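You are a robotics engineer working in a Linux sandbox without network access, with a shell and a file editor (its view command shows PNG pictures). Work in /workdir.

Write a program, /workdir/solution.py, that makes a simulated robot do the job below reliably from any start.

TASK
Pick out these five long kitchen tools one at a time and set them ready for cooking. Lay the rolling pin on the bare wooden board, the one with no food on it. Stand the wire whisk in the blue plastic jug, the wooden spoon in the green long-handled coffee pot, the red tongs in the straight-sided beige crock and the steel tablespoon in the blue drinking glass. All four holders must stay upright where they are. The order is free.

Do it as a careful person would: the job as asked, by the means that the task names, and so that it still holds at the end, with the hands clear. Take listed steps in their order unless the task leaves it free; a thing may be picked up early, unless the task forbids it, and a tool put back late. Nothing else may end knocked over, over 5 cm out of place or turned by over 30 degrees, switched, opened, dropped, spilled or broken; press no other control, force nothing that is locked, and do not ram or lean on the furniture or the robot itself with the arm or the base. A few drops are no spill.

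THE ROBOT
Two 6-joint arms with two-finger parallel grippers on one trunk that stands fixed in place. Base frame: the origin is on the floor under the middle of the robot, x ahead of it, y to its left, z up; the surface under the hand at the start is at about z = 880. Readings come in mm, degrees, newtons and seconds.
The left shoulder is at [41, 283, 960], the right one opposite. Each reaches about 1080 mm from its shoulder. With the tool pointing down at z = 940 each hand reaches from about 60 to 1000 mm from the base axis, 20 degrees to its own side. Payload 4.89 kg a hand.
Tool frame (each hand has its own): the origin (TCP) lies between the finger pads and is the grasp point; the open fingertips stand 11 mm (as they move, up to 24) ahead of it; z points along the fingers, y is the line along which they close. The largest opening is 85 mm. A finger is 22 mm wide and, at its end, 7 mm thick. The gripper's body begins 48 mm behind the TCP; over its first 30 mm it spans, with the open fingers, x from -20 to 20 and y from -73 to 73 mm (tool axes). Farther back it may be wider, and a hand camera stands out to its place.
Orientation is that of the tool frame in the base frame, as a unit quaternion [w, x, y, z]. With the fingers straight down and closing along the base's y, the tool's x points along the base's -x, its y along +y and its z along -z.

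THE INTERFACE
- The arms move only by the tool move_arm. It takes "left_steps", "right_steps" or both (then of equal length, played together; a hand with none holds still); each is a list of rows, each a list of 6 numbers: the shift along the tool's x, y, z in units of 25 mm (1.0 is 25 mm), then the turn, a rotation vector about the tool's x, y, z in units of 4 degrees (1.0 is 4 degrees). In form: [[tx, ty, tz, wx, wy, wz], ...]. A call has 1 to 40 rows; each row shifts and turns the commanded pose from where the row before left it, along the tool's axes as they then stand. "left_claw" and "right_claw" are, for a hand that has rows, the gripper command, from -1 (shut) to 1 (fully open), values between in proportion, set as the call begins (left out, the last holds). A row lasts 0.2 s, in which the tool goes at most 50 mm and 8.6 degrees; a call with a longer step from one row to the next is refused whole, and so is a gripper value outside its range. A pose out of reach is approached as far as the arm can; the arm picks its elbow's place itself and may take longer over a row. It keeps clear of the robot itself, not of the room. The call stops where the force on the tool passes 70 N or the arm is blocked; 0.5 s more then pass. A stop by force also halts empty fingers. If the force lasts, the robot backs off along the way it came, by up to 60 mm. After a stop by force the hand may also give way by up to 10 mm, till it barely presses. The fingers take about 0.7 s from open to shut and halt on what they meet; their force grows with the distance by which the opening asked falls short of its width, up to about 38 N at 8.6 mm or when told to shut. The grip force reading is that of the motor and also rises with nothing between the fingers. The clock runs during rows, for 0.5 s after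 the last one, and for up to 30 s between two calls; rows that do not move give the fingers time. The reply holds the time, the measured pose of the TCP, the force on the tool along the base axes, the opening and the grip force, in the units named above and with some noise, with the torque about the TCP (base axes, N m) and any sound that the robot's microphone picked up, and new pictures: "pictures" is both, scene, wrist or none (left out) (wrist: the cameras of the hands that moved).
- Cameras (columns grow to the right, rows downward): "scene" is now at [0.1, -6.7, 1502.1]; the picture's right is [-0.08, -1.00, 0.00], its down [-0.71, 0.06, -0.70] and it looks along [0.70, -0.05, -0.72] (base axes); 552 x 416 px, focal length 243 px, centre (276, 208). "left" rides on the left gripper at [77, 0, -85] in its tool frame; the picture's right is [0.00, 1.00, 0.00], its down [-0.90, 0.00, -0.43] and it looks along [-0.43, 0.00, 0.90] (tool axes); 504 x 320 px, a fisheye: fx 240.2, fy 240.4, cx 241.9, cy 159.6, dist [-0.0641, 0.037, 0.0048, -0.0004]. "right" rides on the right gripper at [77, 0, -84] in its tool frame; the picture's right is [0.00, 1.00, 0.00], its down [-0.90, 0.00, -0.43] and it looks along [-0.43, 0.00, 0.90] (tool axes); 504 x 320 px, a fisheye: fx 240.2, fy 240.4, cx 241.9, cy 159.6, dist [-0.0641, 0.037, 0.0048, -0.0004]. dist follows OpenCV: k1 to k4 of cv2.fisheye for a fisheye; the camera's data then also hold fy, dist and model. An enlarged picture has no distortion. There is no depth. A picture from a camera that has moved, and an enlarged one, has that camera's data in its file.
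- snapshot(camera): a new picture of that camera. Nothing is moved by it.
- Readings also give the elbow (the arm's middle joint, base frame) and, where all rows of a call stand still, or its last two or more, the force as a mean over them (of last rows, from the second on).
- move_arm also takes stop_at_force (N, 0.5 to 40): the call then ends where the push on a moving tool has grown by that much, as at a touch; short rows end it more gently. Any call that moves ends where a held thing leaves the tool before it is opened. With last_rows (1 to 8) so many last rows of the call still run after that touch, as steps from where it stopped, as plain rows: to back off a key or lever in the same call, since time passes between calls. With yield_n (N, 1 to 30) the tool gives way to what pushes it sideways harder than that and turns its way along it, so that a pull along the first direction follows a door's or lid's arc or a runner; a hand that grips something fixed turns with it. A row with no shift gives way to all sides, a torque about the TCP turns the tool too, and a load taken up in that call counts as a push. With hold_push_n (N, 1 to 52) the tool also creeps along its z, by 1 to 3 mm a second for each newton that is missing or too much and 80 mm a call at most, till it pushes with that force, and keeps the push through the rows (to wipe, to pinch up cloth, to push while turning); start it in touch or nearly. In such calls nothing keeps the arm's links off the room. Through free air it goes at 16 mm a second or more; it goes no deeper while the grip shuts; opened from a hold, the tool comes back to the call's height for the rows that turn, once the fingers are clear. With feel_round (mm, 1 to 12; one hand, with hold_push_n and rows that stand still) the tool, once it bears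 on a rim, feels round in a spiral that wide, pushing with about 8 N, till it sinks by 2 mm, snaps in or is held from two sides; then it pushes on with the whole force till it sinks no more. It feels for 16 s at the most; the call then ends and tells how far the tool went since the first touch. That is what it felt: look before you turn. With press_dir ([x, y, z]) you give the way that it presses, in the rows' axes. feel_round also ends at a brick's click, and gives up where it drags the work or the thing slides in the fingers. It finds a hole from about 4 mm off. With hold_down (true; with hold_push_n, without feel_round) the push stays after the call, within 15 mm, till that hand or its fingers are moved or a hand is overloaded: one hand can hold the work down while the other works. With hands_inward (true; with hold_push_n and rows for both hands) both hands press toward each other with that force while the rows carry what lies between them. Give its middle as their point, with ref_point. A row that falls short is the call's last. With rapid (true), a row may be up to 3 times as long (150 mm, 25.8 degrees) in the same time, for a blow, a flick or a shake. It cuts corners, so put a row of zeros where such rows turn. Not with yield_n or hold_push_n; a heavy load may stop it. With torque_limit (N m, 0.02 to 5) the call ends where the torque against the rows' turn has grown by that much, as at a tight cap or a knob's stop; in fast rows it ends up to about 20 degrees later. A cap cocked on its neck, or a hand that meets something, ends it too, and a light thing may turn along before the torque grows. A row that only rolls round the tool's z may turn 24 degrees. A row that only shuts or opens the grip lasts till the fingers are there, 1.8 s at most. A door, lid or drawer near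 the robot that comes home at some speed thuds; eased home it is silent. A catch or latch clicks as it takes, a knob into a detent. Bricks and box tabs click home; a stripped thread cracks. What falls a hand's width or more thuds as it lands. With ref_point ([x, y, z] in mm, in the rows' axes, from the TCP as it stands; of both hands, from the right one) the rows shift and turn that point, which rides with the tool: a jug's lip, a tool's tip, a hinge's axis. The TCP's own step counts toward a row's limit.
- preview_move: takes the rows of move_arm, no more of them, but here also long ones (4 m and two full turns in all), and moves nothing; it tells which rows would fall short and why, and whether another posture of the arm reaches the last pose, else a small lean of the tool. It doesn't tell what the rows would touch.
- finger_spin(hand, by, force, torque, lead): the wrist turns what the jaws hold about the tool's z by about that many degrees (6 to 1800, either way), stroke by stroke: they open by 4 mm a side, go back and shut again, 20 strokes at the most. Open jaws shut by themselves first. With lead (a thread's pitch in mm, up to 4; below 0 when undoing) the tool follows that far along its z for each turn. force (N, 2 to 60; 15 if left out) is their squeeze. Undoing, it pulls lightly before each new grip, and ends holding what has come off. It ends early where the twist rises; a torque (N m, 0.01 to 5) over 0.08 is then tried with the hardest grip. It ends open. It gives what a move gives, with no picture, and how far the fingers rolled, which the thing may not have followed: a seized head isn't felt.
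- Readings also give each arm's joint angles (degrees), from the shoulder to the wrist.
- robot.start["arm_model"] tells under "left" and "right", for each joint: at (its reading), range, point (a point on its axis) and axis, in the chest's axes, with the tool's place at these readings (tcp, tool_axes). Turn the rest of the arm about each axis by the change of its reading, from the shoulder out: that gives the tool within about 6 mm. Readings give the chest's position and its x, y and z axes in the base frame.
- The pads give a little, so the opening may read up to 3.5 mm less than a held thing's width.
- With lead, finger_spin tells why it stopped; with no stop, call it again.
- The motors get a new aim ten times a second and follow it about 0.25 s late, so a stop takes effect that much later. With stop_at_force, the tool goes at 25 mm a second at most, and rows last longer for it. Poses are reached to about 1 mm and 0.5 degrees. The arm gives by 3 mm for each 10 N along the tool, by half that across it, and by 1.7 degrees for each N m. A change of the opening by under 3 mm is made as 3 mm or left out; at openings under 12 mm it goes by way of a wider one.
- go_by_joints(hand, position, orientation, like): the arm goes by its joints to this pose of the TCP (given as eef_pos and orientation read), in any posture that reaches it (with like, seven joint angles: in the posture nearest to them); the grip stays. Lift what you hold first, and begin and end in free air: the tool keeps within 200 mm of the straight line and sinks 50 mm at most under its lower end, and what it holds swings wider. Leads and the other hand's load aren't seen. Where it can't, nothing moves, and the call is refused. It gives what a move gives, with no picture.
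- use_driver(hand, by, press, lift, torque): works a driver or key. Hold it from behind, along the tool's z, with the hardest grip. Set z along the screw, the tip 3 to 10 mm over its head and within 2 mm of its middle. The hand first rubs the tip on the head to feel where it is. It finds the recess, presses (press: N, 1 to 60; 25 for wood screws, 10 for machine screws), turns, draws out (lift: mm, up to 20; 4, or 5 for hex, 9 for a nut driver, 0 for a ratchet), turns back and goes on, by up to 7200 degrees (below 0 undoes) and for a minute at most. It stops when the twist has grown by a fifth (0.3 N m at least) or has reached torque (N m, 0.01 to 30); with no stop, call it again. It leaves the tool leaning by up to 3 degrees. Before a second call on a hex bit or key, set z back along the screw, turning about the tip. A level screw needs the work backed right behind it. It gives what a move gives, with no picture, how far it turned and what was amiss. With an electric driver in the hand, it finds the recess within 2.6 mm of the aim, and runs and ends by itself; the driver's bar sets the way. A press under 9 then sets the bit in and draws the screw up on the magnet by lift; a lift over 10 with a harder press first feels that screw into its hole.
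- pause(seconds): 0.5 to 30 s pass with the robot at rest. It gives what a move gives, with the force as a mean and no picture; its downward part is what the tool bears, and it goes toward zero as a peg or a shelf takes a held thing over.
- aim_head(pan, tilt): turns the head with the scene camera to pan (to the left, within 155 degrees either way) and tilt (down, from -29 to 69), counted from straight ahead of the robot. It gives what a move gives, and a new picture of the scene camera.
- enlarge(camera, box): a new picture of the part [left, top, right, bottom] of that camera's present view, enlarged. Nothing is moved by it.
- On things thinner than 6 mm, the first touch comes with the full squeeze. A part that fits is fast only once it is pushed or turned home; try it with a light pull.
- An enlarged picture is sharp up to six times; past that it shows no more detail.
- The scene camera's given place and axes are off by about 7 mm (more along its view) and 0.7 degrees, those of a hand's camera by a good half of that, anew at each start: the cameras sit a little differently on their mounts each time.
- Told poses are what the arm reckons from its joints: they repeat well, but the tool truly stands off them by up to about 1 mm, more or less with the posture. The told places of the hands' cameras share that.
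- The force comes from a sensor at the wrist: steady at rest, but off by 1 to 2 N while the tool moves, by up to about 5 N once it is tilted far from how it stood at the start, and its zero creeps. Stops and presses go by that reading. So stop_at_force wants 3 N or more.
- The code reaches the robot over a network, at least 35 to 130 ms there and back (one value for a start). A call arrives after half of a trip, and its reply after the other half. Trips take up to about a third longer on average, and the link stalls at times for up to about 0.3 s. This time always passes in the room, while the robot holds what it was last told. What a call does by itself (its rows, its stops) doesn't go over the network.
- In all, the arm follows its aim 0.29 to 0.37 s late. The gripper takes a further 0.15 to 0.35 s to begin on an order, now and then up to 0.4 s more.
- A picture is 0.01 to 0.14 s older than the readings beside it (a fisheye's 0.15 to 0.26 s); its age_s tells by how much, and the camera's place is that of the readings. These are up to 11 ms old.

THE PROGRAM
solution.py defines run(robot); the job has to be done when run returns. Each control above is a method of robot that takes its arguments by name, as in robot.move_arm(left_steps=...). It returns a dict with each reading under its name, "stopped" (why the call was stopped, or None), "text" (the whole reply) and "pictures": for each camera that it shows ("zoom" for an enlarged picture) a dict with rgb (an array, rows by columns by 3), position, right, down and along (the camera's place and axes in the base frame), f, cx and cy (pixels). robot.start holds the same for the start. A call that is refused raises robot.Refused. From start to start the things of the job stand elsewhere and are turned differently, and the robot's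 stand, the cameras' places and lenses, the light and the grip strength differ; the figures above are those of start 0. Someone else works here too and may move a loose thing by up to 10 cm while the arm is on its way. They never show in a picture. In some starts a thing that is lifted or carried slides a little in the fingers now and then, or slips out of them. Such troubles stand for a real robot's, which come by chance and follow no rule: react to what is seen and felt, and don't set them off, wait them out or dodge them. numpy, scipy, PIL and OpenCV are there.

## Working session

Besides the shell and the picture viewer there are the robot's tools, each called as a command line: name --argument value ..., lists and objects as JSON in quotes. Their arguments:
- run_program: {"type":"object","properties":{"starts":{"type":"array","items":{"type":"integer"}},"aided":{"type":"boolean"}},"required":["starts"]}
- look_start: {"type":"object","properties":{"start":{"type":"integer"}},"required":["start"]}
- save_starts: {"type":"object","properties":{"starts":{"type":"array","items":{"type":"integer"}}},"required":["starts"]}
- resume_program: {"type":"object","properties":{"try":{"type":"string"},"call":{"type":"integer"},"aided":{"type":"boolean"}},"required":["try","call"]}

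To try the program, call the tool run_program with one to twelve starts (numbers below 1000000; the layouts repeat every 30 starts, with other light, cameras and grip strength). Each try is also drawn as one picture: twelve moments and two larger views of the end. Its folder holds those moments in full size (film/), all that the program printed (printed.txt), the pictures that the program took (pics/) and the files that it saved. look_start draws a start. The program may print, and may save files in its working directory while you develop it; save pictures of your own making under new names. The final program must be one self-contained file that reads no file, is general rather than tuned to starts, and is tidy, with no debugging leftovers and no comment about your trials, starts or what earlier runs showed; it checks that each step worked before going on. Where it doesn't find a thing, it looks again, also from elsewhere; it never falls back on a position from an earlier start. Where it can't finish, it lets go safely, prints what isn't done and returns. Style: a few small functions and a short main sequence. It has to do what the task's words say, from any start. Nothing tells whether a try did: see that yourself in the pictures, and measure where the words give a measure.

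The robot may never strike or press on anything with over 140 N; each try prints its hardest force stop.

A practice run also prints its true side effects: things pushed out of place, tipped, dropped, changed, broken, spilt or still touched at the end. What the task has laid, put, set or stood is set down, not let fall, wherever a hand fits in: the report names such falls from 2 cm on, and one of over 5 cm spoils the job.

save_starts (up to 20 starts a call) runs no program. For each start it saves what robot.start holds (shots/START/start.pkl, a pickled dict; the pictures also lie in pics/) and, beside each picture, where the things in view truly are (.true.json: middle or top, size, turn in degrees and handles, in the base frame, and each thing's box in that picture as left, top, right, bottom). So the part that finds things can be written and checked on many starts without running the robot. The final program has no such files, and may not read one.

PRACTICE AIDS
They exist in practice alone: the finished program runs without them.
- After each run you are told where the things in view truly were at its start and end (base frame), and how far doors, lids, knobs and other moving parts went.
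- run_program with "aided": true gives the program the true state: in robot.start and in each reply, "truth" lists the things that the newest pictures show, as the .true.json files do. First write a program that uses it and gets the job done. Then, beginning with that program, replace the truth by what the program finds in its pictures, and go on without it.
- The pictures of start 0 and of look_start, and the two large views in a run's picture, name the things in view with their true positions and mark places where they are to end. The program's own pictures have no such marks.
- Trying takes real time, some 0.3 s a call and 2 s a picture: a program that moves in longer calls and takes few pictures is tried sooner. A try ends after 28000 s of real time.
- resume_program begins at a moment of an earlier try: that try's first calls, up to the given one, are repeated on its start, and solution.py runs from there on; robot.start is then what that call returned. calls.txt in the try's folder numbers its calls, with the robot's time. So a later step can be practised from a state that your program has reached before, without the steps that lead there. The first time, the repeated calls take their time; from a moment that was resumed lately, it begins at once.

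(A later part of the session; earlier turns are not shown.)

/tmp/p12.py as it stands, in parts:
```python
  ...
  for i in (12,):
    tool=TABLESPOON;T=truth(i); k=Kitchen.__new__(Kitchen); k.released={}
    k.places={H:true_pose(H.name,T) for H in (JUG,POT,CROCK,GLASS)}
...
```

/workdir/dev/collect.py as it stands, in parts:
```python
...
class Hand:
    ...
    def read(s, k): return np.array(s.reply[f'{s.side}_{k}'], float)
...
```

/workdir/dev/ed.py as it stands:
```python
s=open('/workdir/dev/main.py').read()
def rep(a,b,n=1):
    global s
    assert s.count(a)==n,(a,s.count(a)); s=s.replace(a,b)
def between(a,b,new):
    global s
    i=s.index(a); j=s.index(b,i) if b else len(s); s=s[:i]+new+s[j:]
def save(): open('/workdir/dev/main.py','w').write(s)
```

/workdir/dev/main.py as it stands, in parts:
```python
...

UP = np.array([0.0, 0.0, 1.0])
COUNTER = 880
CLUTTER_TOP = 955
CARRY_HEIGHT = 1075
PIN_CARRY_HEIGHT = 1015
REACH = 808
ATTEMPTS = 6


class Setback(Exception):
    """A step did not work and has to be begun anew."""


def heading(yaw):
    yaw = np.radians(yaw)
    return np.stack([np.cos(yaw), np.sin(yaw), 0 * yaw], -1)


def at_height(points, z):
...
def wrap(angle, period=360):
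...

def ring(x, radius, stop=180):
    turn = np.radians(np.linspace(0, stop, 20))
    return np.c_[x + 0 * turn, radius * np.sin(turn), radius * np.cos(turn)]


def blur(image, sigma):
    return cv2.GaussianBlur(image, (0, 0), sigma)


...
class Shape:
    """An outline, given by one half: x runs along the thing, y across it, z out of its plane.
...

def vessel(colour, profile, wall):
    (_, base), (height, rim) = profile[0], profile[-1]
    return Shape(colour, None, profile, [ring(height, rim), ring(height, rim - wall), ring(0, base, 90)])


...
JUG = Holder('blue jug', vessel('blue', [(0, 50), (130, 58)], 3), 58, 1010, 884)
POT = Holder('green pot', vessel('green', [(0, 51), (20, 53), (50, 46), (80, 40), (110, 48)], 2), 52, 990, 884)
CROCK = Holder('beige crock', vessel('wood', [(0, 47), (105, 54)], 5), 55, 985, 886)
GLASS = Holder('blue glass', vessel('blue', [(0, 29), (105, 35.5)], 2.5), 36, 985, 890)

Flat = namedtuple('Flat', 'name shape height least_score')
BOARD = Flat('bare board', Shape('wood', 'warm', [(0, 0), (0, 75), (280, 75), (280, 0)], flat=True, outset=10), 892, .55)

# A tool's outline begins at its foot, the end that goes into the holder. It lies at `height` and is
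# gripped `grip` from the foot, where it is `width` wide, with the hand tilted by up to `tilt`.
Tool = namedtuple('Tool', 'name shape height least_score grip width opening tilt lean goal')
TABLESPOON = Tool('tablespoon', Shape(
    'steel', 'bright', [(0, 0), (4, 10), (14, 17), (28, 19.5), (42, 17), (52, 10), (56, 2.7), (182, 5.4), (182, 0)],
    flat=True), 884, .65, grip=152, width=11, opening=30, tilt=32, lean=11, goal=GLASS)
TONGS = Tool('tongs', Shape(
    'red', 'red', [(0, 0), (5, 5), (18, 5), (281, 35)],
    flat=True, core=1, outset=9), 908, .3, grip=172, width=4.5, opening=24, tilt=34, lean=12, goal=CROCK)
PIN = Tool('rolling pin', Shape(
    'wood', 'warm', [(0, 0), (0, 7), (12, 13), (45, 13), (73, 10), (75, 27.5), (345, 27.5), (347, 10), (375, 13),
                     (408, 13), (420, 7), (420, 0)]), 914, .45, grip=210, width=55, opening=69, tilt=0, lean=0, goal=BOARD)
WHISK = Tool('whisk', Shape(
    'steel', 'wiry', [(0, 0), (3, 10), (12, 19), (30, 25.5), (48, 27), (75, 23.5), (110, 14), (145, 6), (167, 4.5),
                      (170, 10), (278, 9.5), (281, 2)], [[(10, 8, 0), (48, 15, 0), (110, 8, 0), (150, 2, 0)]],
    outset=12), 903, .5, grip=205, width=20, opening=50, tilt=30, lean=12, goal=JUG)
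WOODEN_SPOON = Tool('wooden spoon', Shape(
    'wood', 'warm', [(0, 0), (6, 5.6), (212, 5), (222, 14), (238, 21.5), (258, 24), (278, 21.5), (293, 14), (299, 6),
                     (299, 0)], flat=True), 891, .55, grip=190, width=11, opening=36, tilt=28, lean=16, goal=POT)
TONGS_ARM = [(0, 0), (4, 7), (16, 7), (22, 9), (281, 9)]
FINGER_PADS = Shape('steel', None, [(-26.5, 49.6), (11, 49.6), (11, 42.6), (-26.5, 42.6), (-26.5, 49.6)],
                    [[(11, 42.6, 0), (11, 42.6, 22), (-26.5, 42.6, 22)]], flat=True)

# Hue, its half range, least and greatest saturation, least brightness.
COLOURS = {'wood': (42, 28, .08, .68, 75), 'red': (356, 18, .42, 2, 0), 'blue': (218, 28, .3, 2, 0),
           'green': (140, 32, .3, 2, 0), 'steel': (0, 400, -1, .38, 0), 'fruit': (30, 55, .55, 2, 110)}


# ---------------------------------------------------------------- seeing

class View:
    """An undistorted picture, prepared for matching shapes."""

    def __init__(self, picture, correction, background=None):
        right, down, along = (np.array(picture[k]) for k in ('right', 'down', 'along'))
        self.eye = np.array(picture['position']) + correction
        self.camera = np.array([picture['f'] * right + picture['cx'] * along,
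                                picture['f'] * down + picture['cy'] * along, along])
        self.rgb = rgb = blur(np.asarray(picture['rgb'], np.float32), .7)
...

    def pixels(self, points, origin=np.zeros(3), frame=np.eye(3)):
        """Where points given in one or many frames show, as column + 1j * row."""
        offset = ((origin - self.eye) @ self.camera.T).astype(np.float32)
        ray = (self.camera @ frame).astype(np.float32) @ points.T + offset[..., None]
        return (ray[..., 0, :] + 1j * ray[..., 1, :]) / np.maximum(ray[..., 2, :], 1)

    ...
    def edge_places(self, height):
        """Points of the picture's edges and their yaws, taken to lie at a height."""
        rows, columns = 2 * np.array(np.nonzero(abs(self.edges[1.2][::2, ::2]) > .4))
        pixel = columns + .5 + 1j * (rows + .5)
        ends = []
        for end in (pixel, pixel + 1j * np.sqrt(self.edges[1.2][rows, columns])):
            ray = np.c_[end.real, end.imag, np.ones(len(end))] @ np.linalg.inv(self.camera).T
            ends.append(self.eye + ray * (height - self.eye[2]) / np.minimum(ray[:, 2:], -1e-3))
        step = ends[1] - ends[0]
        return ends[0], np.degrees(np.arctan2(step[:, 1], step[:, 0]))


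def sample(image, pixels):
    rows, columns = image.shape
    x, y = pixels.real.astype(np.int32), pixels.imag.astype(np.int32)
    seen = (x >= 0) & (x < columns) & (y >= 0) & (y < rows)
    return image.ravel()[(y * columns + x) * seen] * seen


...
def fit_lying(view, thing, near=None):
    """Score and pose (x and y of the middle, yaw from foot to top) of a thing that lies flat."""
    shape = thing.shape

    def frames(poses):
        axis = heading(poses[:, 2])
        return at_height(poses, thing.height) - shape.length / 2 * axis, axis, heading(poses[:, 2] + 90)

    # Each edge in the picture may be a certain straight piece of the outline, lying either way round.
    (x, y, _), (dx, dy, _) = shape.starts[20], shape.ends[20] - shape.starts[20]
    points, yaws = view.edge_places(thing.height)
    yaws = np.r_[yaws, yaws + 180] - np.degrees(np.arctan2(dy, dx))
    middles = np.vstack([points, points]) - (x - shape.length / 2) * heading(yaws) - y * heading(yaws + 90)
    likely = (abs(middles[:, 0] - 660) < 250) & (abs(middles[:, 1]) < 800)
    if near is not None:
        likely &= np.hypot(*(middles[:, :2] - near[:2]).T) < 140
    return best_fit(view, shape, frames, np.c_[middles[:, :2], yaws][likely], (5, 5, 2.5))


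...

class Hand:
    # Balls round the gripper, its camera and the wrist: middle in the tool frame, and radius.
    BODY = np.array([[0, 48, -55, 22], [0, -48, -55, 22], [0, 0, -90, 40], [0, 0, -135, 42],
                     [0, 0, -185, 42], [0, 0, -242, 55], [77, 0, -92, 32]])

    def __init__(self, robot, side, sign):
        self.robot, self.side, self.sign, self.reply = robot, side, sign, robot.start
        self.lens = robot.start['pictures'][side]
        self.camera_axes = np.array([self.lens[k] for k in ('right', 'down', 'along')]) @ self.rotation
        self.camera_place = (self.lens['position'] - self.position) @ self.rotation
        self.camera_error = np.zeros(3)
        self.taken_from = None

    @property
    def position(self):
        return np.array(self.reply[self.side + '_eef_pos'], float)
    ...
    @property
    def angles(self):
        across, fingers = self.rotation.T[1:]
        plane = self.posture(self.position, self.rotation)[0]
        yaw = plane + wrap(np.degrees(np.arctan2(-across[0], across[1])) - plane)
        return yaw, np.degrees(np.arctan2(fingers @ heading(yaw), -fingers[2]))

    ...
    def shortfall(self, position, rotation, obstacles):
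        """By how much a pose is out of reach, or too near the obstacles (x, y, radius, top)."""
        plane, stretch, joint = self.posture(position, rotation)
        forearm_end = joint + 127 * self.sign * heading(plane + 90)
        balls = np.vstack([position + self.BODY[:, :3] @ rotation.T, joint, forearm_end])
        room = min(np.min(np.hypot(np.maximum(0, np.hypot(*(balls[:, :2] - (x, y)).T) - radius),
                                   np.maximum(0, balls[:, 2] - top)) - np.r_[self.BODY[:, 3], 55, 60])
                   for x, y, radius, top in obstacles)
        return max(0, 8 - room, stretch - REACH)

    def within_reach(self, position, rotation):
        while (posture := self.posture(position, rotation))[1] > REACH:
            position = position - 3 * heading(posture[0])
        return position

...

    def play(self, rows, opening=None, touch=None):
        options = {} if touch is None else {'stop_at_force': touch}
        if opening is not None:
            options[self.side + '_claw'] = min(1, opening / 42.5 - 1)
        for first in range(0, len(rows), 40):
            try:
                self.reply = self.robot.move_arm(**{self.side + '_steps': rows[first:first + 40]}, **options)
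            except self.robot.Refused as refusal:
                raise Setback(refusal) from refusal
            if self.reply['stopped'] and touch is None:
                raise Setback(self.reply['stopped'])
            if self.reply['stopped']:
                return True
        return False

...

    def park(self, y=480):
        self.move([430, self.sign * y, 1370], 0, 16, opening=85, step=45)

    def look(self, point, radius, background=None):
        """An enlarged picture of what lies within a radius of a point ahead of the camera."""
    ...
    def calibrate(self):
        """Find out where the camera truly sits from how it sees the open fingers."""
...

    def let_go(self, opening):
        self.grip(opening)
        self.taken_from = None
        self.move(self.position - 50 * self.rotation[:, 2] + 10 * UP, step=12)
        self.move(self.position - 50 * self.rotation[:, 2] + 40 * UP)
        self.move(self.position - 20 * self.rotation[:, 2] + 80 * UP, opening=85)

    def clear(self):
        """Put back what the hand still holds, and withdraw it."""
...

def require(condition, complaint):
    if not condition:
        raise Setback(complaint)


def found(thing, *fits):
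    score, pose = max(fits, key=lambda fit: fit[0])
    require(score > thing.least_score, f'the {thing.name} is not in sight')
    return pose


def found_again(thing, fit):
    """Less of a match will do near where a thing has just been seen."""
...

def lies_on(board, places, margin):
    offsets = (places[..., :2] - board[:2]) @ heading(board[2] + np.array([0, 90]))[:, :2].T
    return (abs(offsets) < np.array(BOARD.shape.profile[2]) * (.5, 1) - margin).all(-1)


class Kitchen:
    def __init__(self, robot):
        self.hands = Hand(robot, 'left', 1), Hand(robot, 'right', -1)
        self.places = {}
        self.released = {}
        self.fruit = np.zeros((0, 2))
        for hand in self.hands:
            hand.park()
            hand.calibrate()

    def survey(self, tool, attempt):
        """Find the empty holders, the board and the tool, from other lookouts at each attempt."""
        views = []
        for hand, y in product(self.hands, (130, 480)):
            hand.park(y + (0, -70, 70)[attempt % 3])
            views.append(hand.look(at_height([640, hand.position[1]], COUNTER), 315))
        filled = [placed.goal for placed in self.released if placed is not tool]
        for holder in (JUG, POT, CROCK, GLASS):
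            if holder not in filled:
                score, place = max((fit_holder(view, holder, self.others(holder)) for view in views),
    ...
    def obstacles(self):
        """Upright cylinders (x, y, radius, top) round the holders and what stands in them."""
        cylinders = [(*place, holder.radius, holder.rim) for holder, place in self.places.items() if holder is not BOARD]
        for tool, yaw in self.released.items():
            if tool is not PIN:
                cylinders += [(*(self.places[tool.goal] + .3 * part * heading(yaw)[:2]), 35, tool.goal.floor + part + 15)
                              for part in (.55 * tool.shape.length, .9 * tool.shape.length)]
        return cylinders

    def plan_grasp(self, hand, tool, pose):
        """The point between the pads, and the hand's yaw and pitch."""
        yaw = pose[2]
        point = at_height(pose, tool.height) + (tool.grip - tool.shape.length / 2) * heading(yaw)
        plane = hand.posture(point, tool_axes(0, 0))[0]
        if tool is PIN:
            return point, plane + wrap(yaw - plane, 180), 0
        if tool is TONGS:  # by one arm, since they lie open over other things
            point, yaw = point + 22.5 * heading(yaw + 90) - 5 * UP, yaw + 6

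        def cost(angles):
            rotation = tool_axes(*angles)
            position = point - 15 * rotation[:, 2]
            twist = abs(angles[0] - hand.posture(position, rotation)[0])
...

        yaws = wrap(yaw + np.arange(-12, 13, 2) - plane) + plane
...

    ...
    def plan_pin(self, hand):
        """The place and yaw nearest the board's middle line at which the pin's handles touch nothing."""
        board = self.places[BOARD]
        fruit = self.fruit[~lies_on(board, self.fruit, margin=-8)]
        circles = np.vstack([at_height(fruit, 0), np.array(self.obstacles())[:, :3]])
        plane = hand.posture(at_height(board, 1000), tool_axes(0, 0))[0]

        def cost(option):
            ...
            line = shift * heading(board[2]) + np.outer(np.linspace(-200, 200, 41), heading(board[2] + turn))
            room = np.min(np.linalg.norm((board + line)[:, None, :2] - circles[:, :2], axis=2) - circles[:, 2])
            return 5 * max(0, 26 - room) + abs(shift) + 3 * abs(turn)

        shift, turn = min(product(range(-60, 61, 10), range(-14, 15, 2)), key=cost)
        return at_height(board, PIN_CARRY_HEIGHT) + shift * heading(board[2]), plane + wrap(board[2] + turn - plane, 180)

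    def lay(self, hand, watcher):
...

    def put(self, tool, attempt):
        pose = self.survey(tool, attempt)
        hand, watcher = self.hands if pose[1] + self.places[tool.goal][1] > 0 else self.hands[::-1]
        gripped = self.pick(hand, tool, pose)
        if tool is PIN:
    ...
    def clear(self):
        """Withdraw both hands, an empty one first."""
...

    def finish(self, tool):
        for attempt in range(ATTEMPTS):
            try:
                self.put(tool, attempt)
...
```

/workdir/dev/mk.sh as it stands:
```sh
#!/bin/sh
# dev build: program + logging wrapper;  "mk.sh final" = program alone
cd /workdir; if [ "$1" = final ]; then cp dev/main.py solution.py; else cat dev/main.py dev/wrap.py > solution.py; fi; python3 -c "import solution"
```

```bash
cd /workdir; export OMP_NUM_THREADS=1; cat > /tmp/e2.py <<'EOF'
exec(open('/workdir/dev/ed.py').read())
between('UP = np.array','class Setback','''UP = np.array([0.0, 0.0, 1.0])
COUNTER = 880            # height of the counter
CLUTTER_TOP = 955        # height under which all lying things stay
CARRY_HEIGHT = 1075      # height at which a hanging tool's foot passes over the holders
PIN_CARRY_HEIGHT = 1015
REACH = 813              # longest stretch asked of upper arm and forearm together
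ATTEMPTS = 6


''')
rep('''def heading(yaw):
''','''def require(condition, complaint):
    if not condition:
        raise Setback(complaint)


def heading(yaw):
''')
rep('''def require(condition, complaint):
    if not condition:
        raise Setback(complaint)


def found(thing, *fits):
''','''def found(thing, *fits):
    """The pose of the best of the fits, if it is good enough."""
''')
rep('''def ring(x, radius, stop=180):
    turn = np.radians(np.linspace(0, stop, 20))
    return np.c_[x + 0 * turn, radius * np.sin(turn), radius * np.cos(turn)]


''','')
rep('''def vessel(colour, profile, wall):
''','''def ring(x, radius, stop=180):
    turn = np.radians(np.linspace(0, stop, 20))
    return np.c_[x + 0 * turn, radius * np.sin(turn), radius * np.cos(turn)]


def vessel(colour, profile, wall):
    """The outline of an open vessel, with both edges of its rim and the front of its base."""
''')
between("Flat = namedtuple","# A tool's outline",'''Board = namedtuple('Board', 'name shape size height least_score')
BOARD = Board('bare board', Shape('wood', 'warm', [(0, 0), (0, 75), (280, 75), (280, 0)], flat=True, outset=10),
              size=(280, 150), height=892, least_score=.55)

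''')
between("# A tool's outline","TONGS_ARM =",'''# A tool's outline begins at its foot, the end that goes into the holder. It lies at `height` and is
# gripped `grip` from the foot, where it is `width` wide, with the hand tilted by up to `tilt`. It is
# set down leaning by up to `lean`, so that it has little way to tip.
Tool = namedtuple('Tool', 'name shape height least_score grip width opening tilt lean goal')
TABLESPOON = Tool(
    'tablespoon',
    Shape('steel', 'bright', [(0, 0), (4, 10), (14, 17), (28, 19.5), (42, 17), (52, 10), (56, 2.7), (182, 5.4),
                              (182, 0)], flat=True),
    height=884, least_score=.65, grip=152, width=11, opening=30, tilt=32, lean=11, goal=GLASS)
TONGS = Tool(
    'tongs',
    Shape('red', 'red', [(0, 0), (5, 5), (18, 5), (281, 35)], flat=True, core=1, outset=9),
    height=908, least_score=.3, grip=172, width=4.5, opening=24, tilt=34, lean=12, goal=CROCK)
PIN = Tool(
    'rolling pin',
    Shape('wood', 'warm', [(0, 0), (0, 7), (12, 13), (45, 13), (73, 10), (75, 27.5), (345, 27.5), (347, 10),
                           (375, 13), (408, 13), (420, 7), (420, 0)]),
    height=914, least_score=.45, grip=210, width=55, opening=69, tilt=0, lean=0, goal=BOARD)
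WHISK = Tool(
    'whisk',
    Shape('steel', 'wiry', [(0, 0), (3, 10), (12, 19), (30, 25.5), (48, 27), (75, 23.5), (110, 14), (145, 6),
                            (167, 4.5), (170, 10), (278, 9.5), (281, 2)],
          lines=[[(10, 8, 0), (48, 15, 0), (110, 8, 0), (150, 2, 0)]], outset=12),
    height=903, least_score=.5, grip=205, width=20, opening=50, tilt=30, lean=12, goal=JUG)
WOODEN_SPOON = Tool(
    'wooden spoon',
    Shape('wood', 'warm', [(0, 0), (6, 5.6), (212, 5), (222, 14), (238, 21.5), (258, 24), (278, 21.5), (293, 14),
                           (299, 6), (299, 0)], flat=True),
    height=891, least_score=.55, grip=190, width=11, opening=36, tilt=28, lean=16, goal=POT)
PIN_ON_BOARD = PIN._replace(shape=Shape('wood', 'bright', PIN.shape.profile), height=BOARD.height + PIN.width / 2)
''')
rep("[[(11, 42.6, 0), (11, 42.6, 22), (-26.5, 42.6, 22)]], flat=True)","lines=[[(11, 42.6, 0), (11, 42.6, 22), (-26.5, 42.6, 22)]], flat=True)")
between("class View:","    def pixels",'''def edge_field(rgb):
    """Edges as complex numbers. Squaring the slope doubles its angle, so an edge counts alike from either side."""
    slope = (cv2.Sobel(rgb, -1, 1, 0) + 1j * cv2.Sobel(rgb, -1, 0, 1)) / 8
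    return (slope ** 2).mean(2) / ((abs(slope) ** 2).mean(2) + 20)


def colour_maps(rgb):
    """For each colour and tone, how much every pixel is like it."""
    hue, saturation, value = cv2.split(cv2.cvtColor(rgb + 3, cv2.COLOR_RGB2HSV))
    maps = {}
    for name, (middle, half_range, low, high, dark) in COLOURS.items():
        margins = [(half_range - abs(wrap(hue - middle))) / 8, 10 * (saturation - low), 10 * (high - saturation),
                   (value - dark) / 20]
        maps[name] = np.clip(.5 + np.minimum.reduce(margins), 0, 1)
    closed, opened = (cv2.morphologyEx(value, op, np.ones((5, 5))) for op in (cv2.MORPH_CLOSE, cv2.MORPH_OPEN))
    maps['wiry'] = blur(np.minimum((closed - opened) / 15, 1), 2.5)
    maps['bright'] = rgb.min(2) / 60
    maps['warm'] = (rgb[..., 0] - rgb[..., 2]) / 35
    maps['steel'] *= np.clip(2 - 2 * (maps['warm'] - blur(maps['warm'], 15)), 0, 1)
    return maps


def sample(image, pixels):
    rows, columns = image.shape
    x, y = pixels.real.astype(np.int32), pixels.imag.astype(np.int32)
    seen = (x >= 0) & (x < columns) & (y >= 0) & (y < rows)
    return image.ravel()[(y * columns + x) * seen] * seen


class View:
    """An undistorted picture, prepared for matching shapes. A background is an earlier view from the same place."""

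    def __init__(self, picture, correction, background=None):
        right, down, along = (np.array(picture[k]) for k in ('right', 'down', 'along'))
        self.eye = np.array(picture['position']) + correction
        self.camera = np.array([picture['f'] * right + picture['cx'] * along,
                                picture['f'] * down + picture['cy'] * along, along])
        self.rgb = blur(np.asarray(picture['rgb'], np.float32), .7)
        field = edge_field(self.rgb)
        self.edges = {sigma: blur(field.real, sigma) + 1j * blur(field.imag, sigma) for sigma in (1.2, 3)}
        self.maps = colour_maps(self.rgb)
        if background:
            self.maps['new'] = blur(np.clip(abs(self.rgb - background.rgb).max(2) / 20 - .3, 0, 1), 1)

''')
rep('''        return ends[0], np.degrees(np.arctan2(step[:, 1], step[:, 0]))


def sample(image, pixels):
    rows, columns = image.shape
    x, y = pixels.real.astype(np.int32), pixels.imag.astype(np.int32)
    seen = (x >= 0) & (x < columns) & (y >= 0) & (y < rows)
    return image.ravel()[(y * columns + x) * seen] * seen
''','''        return ends[0], np.degrees(np.arctan2(step[:, 1], step[:, 0]))
''')
rep("likely = (abs(middles[:, 0] - 660) < 250) & (abs(middles[:, 1]) < 800)","likely = (abs(middles[:, 0] - 660) < 250) & (abs(middles[:, 1]) < 800)  # the front of the counter")
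rep('''class Hand:
    # Balls''','''class Hand:
    """One arm with its gripper and camera."""

    # Balls''')
rep('''        self.taken_from = None

    @property
    def position''','''        self.taken_from = None  # the pose at which the held tool was gripped

    @property
    def position''')
rep('''    def angles(self):
''','''    def angles(self):
        """Yaw and pitch, with the yaw counted the way round that the wrist has turned."""
''')
rep('''    def within_reach(self, position, rotation):
''','''    def within_reach(self, position, rotation):
        """The position, drawn toward the shoulder as far as the arm needs it."""
''')
rep('''    def play(self, rows, opening=None, touch=None):
''','''    def play(self, rows, opening=None, touch=None):
        """Play rows of any number; true if a touch ended them. Any stop that was not asked for is a setback."""
''')
rep('''    def park(self, y=480):
''','''    def park(self, y=480):
        """Go high above the counter's edge, from where the camera overlooks the counter."""
''')
rep('''    def let_go(self, opening):
''','''    def let_go(self, opening):
        """Open the fingers and draw them back along their length, then up."""
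''')
rep('''def lies_on(board, places, margin):
    offsets = (places[..., :2] - board[:2]) @ heading(board[2] + np.array([0, 90]))[:, :2].T
    return (abs(offsets) < np.array(BOARD.shape.profile[2]) * (.5, 1) - margin).all(-1)
''','''def lies_on(board, places, margin):
    """Which of the places are on the board, at least a margin from its edges."""
    offsets = (places[..., :2] - board[:2]) @ heading(board[2] + np.array([0, 90]))[:, :2].T
    return (abs(offsets) < np.array(BOARD.size) / 2 - margin).all(-1)
''')
rep('''class Kitchen:
    def __init__(self, robot):
        self.hands = Hand(robot, 'left', 1), Hand(robot, 'right', -1)
        self.places = {}
        self.released = {}
        self.fruit = np.zeros((0, 2))
        for hand in self.hands:
            hand.park()
            hand.calibrate()
''','''class Kitchen:
    """What is known of the counter, and the steps of the job."""

    def __init__(self, robot):
        self.hands = Hand(robot, 'left', 1), Hand(robot, 'right', -1)
        self.places = {}    # where each holder and the board were last seen
        self.leaning = {}   # the yaw toward which each tool in a holder was left leaning
        self.fruit = np.zeros((0, 2))
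        self.clear()
        for hand in self.hands:
            hand.calibrate()
''')
s=s.replace('self.released','self.leaning')
between('''        cylinders = [(*place, holder.radius''','''    def plan_grasp''','''        cylinders = [(*place, goal.radius, goal.rim) for goal, place in self.places.items() if goal is not BOARD]
        for (tool, yaw), part in product(self.leaning.items(), (.55, .9)):
            rise = part * tool.shape.length
            cylinders.append((*(self.places[tool.goal] + .3 * rise * heading(yaw)[:2]), 35, tool.goal.floor + rise + 15))
        return cylinders

''')
rep('''            rise = part * tool.shape.length
            cylinders.append((*(self.places[tool.goal] + .3 * rise * heading(yaw)[:2]), 35, tool.goal.floor + rise + 15))
''','''            rise = part * tool.shape.length
            x, y = self.places[tool.goal] + .3 * rise * heading(yaw)[:2]
            cylinders.append((x, y, 35, tool.goal.floor + rise + 15))
''')
rep('''        return at_height(board, PIN_CARRY_HEIGHT) + shift * heading(board[2]), plane + wrap(board[2] + turn - plane, 180)
''','''        target = at_height(board, PIN_CARRY_HEIGHT) + shift * heading(board[2])
        return target, plane + wrap(board[2] + turn - plane, 180)
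''')
rep('''        board = self.places[BOARD]
        pose = found_again(PIN, fit_lying(look(), PIN._replace(height=BOARD.height + PIN.width / 2), board))
        require(lies_on(board, pose, margin=15), 'it has rolled off the board')
''','''        pose = found_again(PIN, fit_lying(look(), PIN_ON_BOARD, self.places[BOARD]))
        require(lies_on(self.places[BOARD], pose, margin=15), 'it has rolled off the board')
''')
rep('''    def put(self, tool, attempt):
''','''    def put(self, tool, attempt):
        """Find the tool, take it with the nearer hand and bring it to its goal."""
''')
rep('''    def finish(self, tool):
''','''    def finish(self, tool):
        """Try until the tool is seen at its goal; true if it is."""
''')
save()
EOF
python3 /tmp/e2.py; sed -i 's/k.released/k.leaning/g' dev/plans.py /tmp/p12.py; awk 'length>120{print FILENAME": "FNR": "length}' dev/main.py; python3 -m pyflakes dev/main.py 2>&1 | head; sh dev/mk.sh; python3 dev/plans.py "tablespoon,tongs,whisk,wooden spoon" 2>&1 | tail -70; sed -n '/^class Kitchen/,$p' dev/main.py | head -120
```

```text
python3.13: No module named pyflakes
== tablespoon
 0 grasp skew   0 pitch -32 stretch 653 room 29 | insert yaw  25 pitch 49 lean   9 stretch 782/808 room 75 lowest 1022
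 1 grasp skew   0 pitch -32 stretch 670 room 46 | insert yaw  24 pitch 57 lean   1 stretch 786/808 room 56 lowest 1004
 2 grasp skew  -6 pitch -32 stretch 310 room 210 | insert yaw  16 pitch 49 lean   9 stretch 777/804 room 75 lowest 1022
 4 grasp skew   0 pitch -26 stretch 595 room 16 | insert yaw  18 pitch 53 lean  11 stretch 679/707 room 65 lowest 1012
 6 grasp skew   0 pitch -32 stretch 229 room 261 | insert yaw  13 pitch 51 lean   7 stretch 780/806 room 76 lowest 1018
 7 grasp skew   0 pitch -26 stretch 607 room 16 | insert yaw  17 pitch 53 lean  11 stretch 705/732 room 65 lowest 1012
 8 grasp skew   0 pitch -32 stretch 308 room 240 | insert yaw  17 pitch 51 lean   7 stretch 775/801 room 76 lowest 1018
 9 grasp skew   0 pitch -26 stretch 653 room 16 | insert yaw  19 pitch 53 lean  11 stretch 770/795 room 65 lowest 1012
10 grasp skew   0 pitch -26 stretch 668 room 16 | insert yaw  21 pitch 53 lean  11 stretch 752/777 room 65 lowest 1012
11 grasp skew   0 pitch -26 stretch 642 room 16 | insert yaw  15 pitch 53 lean  11 stretch 724/750 room 65 lowest 1012
12 grasp skew   0 pitch -26 stretch 713 room 16 | insert yaw  21 pitch 65 lean  -1 stretch 792/809 room 16 lowest 985
13 grasp skew   0 pitch -26 stretch 607 room 16 | insert yaw  17 pitch 53 lean  11 stretch 699/726 room 65 lowest 1012
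15 grasp skew   0 pitch -26 stretch 700 room 16 | insert yaw  18 pitch 53 lean  11 stretch 779/804 room 65 lowest 1012
16 grasp skew   0 pitch -32 stretch 613 room 98 | insert yaw  19 pitch 55 lean   3 stretch 779/802 room 64 lowest 1009
17 grasp skew   0 pitch -26 stretch 653 room 16 | insert yaw  20 pitch 53 lean  11 stretch 776/800 room 65 lowest 1012
19 grasp skew   0 pitch -30 stretch 728 room 16 | insert yaw  32 pitch 55 lean   5 stretch 786/809 room 65 lowest 1009
20 grasp skew   0 pitch -26 stretch 653 room 16 | insert yaw  16 pitch 53 lean  11 stretch 725/751 room 65 lowest 1012
22 grasp skew   0 pitch -26 stretch 595 room 16 | insert yaw  15 pitch 53 lean  11 stretch 674/702 room 65 lowest 1012
23 grasp skew   0 pitch -26 stretch 700 room 16 | insert yaw  16 pitch 53 lean  11 stretch 736/761 room 65 lowest 1012
25 grasp skew   0 pitch -26 stretch 653 room 16 | insert yaw  22 pitch 53 lean  11 stretch 740/765 room 65 lowest 1012
26 grasp skew   0 pitch -26 stretch 595 room 16 | insert yaw  18 pitch 53 lean  11 stretch 692/720 room 65 lowest 1012
28 grasp skew   0 pitch -26 stretch 713 room 16 | insert yaw  20 pitch 53 lean  11 stretch 771/796 room 65 lowest 1012
== tongs
== whisk
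 2 grasp skew   0 pitch -24 stretch 800 room 105 | insert yaw   3 pitch 54 lean  12 stretch 490/553 room 49 lowest 1053
 6 grasp skew   0 pitch -20 stretch 802 room 104 | insert yaw  -1 pitch 58 lean  12 stretch 488/546 room 41 lowest 1044
 8 grasp skew   0 pitch -24 stretch 800 room 105 | insert yaw   3 pitch 54 lean  12 stretch 490/553 room 49 lowest 1053
12 grasp skew   0 pitch -28 stretch 801 room 109 | insert yaw   9 pitch 50 lean  12 stretch 490/557 room 58 lowest 1062
15 grasp skew   0 pitch -28 stretch 802 room 78 | insert yaw   3 pitch 50 lean  12 stretch 503/568 room 58 lowest 1062
16 grasp skew   0 pitch -28 stretch 801 room 108 | insert yaw   9 pitch 50 lean  12 stretch 492/558 room 58 lowest 1062
19 grasp skew   0 pitch -28 stretch 801 room 62 | insert yaw  11 pitch 50 lean  12 stretch 478/546 room 58 lowest 1062
23 grasp skew   0 pitch -24 stretch 800 room 97 | insert yaw   3 pitch 54 lean  12 stretch 490/553 room 49 lowest 1053
28 grasp skew   0 pitch -28 stretch 801 room 65 | insert yaw   7 pitch 50 lean  12 stretch 498/563 room 58 lowest 1062
== wooden spoon
class Kitchen:
    """What is known of the counter, and the steps of the job."""

    def __init__(self, robot):
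        self.hands = Hand(robot, 'left', 1), Hand(robot, 'right', -1)
        self.places = {}    # where each holder and the board were last seen
        self.leaning = {}   # the yaw toward which each tool in a holder was left leaning
        self.fruit = np.zeros((0, 2))
        self.clear()
        for hand in self.hands:
            hand.calibrate()

    def survey(self, tool, attempt):
        """Find the empty holders, the board and the tool, from other lookouts at each attempt."""
        views = []
        for hand, y in product(self.hands, (130, 480)):
            hand.park(y + (0, -70, 70)[attempt % 3])
            views.append(hand.look(at_height([640, hand.position[1]], COUNTER), 315))
        filled = [placed.goal for placed in self.leaning if placed is not tool]
        for holder in (JUG, POT, CROCK, GLASS):
            if holder not in filled:
                score, place = max((fit_holder(view, holder, self.others(holder)) for view in views),
                                   key=lambda fit: fit[0])
                if score > holder.least_score:
                    self.places[holder] = place
        if tool is PIN:
            self.places[BOARD] = found(BOARD, *(fit_lying(view, BOARD) for view in views))
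            self.fruit = np.vstack([view.places_of('fruit', self.places[BOARD], 905) for view in views])
        require(tool.goal in self.places, f'the {tool.goal.name} is not in sight')
        return found(tool, *(fit_lying(view, tool) for view in views))

    def others(self, holder):
        return [place[:2] for other, place in self.places.items() if other not in (holder, BOARD)]

    def obstacles(self):
        """Upright cylinders (x, y, radius, top) round the holders and what stands in them."""
        cylinders = [(*place, goal.radius, goal.rim) for goal, place in self.places.items() if goal is not BOARD]
        for (tool, yaw), part in product(self.leaning.items(), (.55, .9)):
            rise = part * tool.shape.length
            x, y = self.places[tool.goal] + .3 * rise * heading(yaw)[:2]
            cylinders.append((x, y, 35, tool.goal.floor + rise + 15))
        return cylinders

    def plan_grasp(self, hand, tool, pose):
        """The point between the pads, and the hand's yaw and pitch."""
        yaw = pose[2]
        point = at_height(pose, tool.height) + (tool.grip - tool.shape.length / 2) * heading(yaw)
        plane = hand.posture(point, tool_axes(0, 0))[0]
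        if tool is PIN:
            return point, plane + wrap(yaw - plane, 180), 0
        if tool is TONGS:  # by one arm, since they lie open over other things
            point, yaw = point + 22.5 * heading(yaw + 90) - 5 * UP, yaw + 6

        def cost(angles):
            rotation = tool_axes(*angles)
            position = point - 15 * rotation[:, 2]
            twist = abs(angles[0] - hand.posture(position, rotation)[0])
            return (10 * max(0, twist - 172) + abs(wrap(angles[0] - yaw)) + angles[1] / 100
                    + max(hand.shortfall(position + lift * UP, rotation, self.obstacles()) for lift in (0, 20)))

        yaws = wrap(yaw + np.arange(-12, 13, 2) - plane) + plane
        return point, *min(product(yaws, range(-tool.tilt, 1, 2)), key=cost)

    def hover(self, hand, tool, pose):
        """Hold the hand over the tool until two looks agree on where it lies."""
        point, yaw, pitch = self.plan_grasp(hand, tool, pose)
        hand.move(point + 300 * UP, yaw, pitch, step=45)
        for _ in range(6):
            hand.move(point + 140 * UP, yaw, pitch or -20)
            view = hand.look(at_height(pose, tool.height), 300)
            before, pose = pose, found_again(tool, fit_lying(view, tool, pose))
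            point, yaw, pitch = self.plan_grasp(hand, tool, pose)
            if np.hypot(*(pose - before)[:2]) < 6 and abs(wrap(pose[2] - before[2], 180)) < 3:
                return point, yaw, pitch
        raise Setback(f'the {tool.name} does not lie still')

    def pick(self, hand, tool, pose):
        """Grip and lift the tool; gives its foot and its axis in the tool frame."""
        point, yaw, pitch = self.hover(hand, tool, pose)
        grasp = point - 5 * UP if tool is PIN else point - 15 * tool_axes(yaw, pitch)[:, 2]
        hand.move(grasp + 55 * UP, yaw, pitch, opening=tool.opening)
        if tool is PIN:
            hand.move(grasp, yaw, pitch, step=5, touch=5)
        else:
            require(not hand.move(grasp + 24 * UP, yaw, pitch, step=5, touch=4), 'something is in the way')
            if hand.move(grasp - 14 * UP, yaw, pitch, step=2, touch=4):
                hand.move(hand.position + 1.5 * UP, yaw, pitch)
        require(hand.position[2] < grasp[2] + 18, f'the fingers do not get down to the {tool.name}')
        hand.grip(0)
        require(abs(hand.width - tool.width) < 2.5 + tool.width / 8, f'the fingers missed the {tool.name}')
        hand.taken_from = hand.position, yaw, pitch
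        foot, axis = np.array([point - tool.grip * heading(yaw) - hand.position, heading(yaw)]) @ hand.rotation
        hand.move(hand.position + 35 * UP + 7 * heading(yaw + 90) * (tool is TONGS), step=8)
        hand.move(at_height(hand.position, PIN_CARRY_HEIGHT if tool is PIN else CARRY_HEIGHT + 20))
        return foot, axis

    def plan_insertion(self, hand, tool, foot, axis):
        """The hand's yaw and pitch that stand the tool in its holder, leaning away from the robot."""
        holder, place = tool.goal, self.places[tool.goal]
        plane = hand.posture(at_height(place, holder.floor), tool_axes(0, 0))[0]
        upright = 90 - np.degrees(np.arctan2(-axis[2], -axis[0]))
        obstacles = [*self.obstacles(), (*place, 1000, CLUTTER_TOP)]

        def cost(option):
            turn, lean = option
            rotation = tool_axes(plane + turn, upright - lean)
            return abs(turn) / 60 - lean / 6 + max(
                hand.shortfall(at_height(place, z) - rotation @ foot, rotation, obstacles)
                for z in (holder.floor, holder.rim + 12))

        turn, lean = min(product(range(-60, 61, 5), range(tool.lean, -13, -2)), key=cost)
        return plane + turn, upright - lean

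    def has_moved(self, goal, view):
        """Note anew where a holder or the board is; true if it is no longer where it was."""
        before = self.places[goal]
        fit = fit_lying(view, goal, before) if goal is BOARD else fit_holder(view, goal, self.others(goal), before)
        self.places[goal] = found_again(goal, fit)
        return np.hypot(*(self.places[goal] - before)[:2]) > 25
```

```bash
cd /workdir; export OMP_NUM_THREADS=1; cat > /tmp/e3.py <<'EOF'
exec(open('/workdir/dev/ed.py').read())
rep('''        pose = self.survey(tool, attempt)
''','''        pose = self.survey(tool, attempt)
        self.leaning.pop(tool, None)
''')
rep('''        room = min(np.min(np.hypot(np.maximum(0, np.hypot(*(balls[:, :2] - (x, y)).T) - radius),
                                   np.maximum(0, balls[:, 2] - top)) - np.r_[self.BODY[:, 3], 55, 60])
                   for x, y, radius, top in obstacles)
        return max(0, 8 - room, stretch - REACH)
''','''        x, y, radius, top = obstacles.T[..., None]
        beside = np.hypot(balls[:, 0] - x, balls[:, 1] - y) - radius
        room = np.hypot(beside.clip(0), (balls[:, 2] - top).clip(0)) - np.r_[self.BODY[:, 3], 55, 60]
        return max(8 - room.min(initial=8), stretch - REACH)
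''')
rep('''        return cylinders
''','''        return np.reshape(cylinders, (-1, 4))
''')
rep("obstacles = [*self.obstacles(), (*place, 1000, CLUTTER_TOP)]","obstacles = np.vstack([self.obstacles(), (*place, 1000, CLUTTER_TOP)])")
rep("np.array(self.obstacles())[:, :3]","self.obstacles()[:, :3]")
rep('''            room = np.min(np.linalg.norm((board + line)[:, None, :2] - circles[:, :2], axis=2) - circles[:, 2])
            return 5 * max(0, 26 - room) + abs(shift) + 3 * abs(turn)
''','''            room = np.linalg.norm((board + line)[:, None, :2] - circles[:, :2], axis=2) - circles[:, 2]
            return 5 * (26 - room.min(initial=26)) + abs(shift) + 3 * abs(turn)
''')
save()
EOF
python3 dev/plans.py "tablespoon,tongs,whisk,wooden spoon" all > /tmp/before.txt 2>&1; python3 /tmp/e3.py; python3 dev/plans.py "tablespoon,tongs,whisk,wooden spoon" all > /tmp/after.txt 2>&1; diff /tmp/before.txt /tmp/after.txt && echo same; wc -l /tmp/after.txt; sh dev/mk.sh
```

```text
same
121 /tmp/after.txt
```

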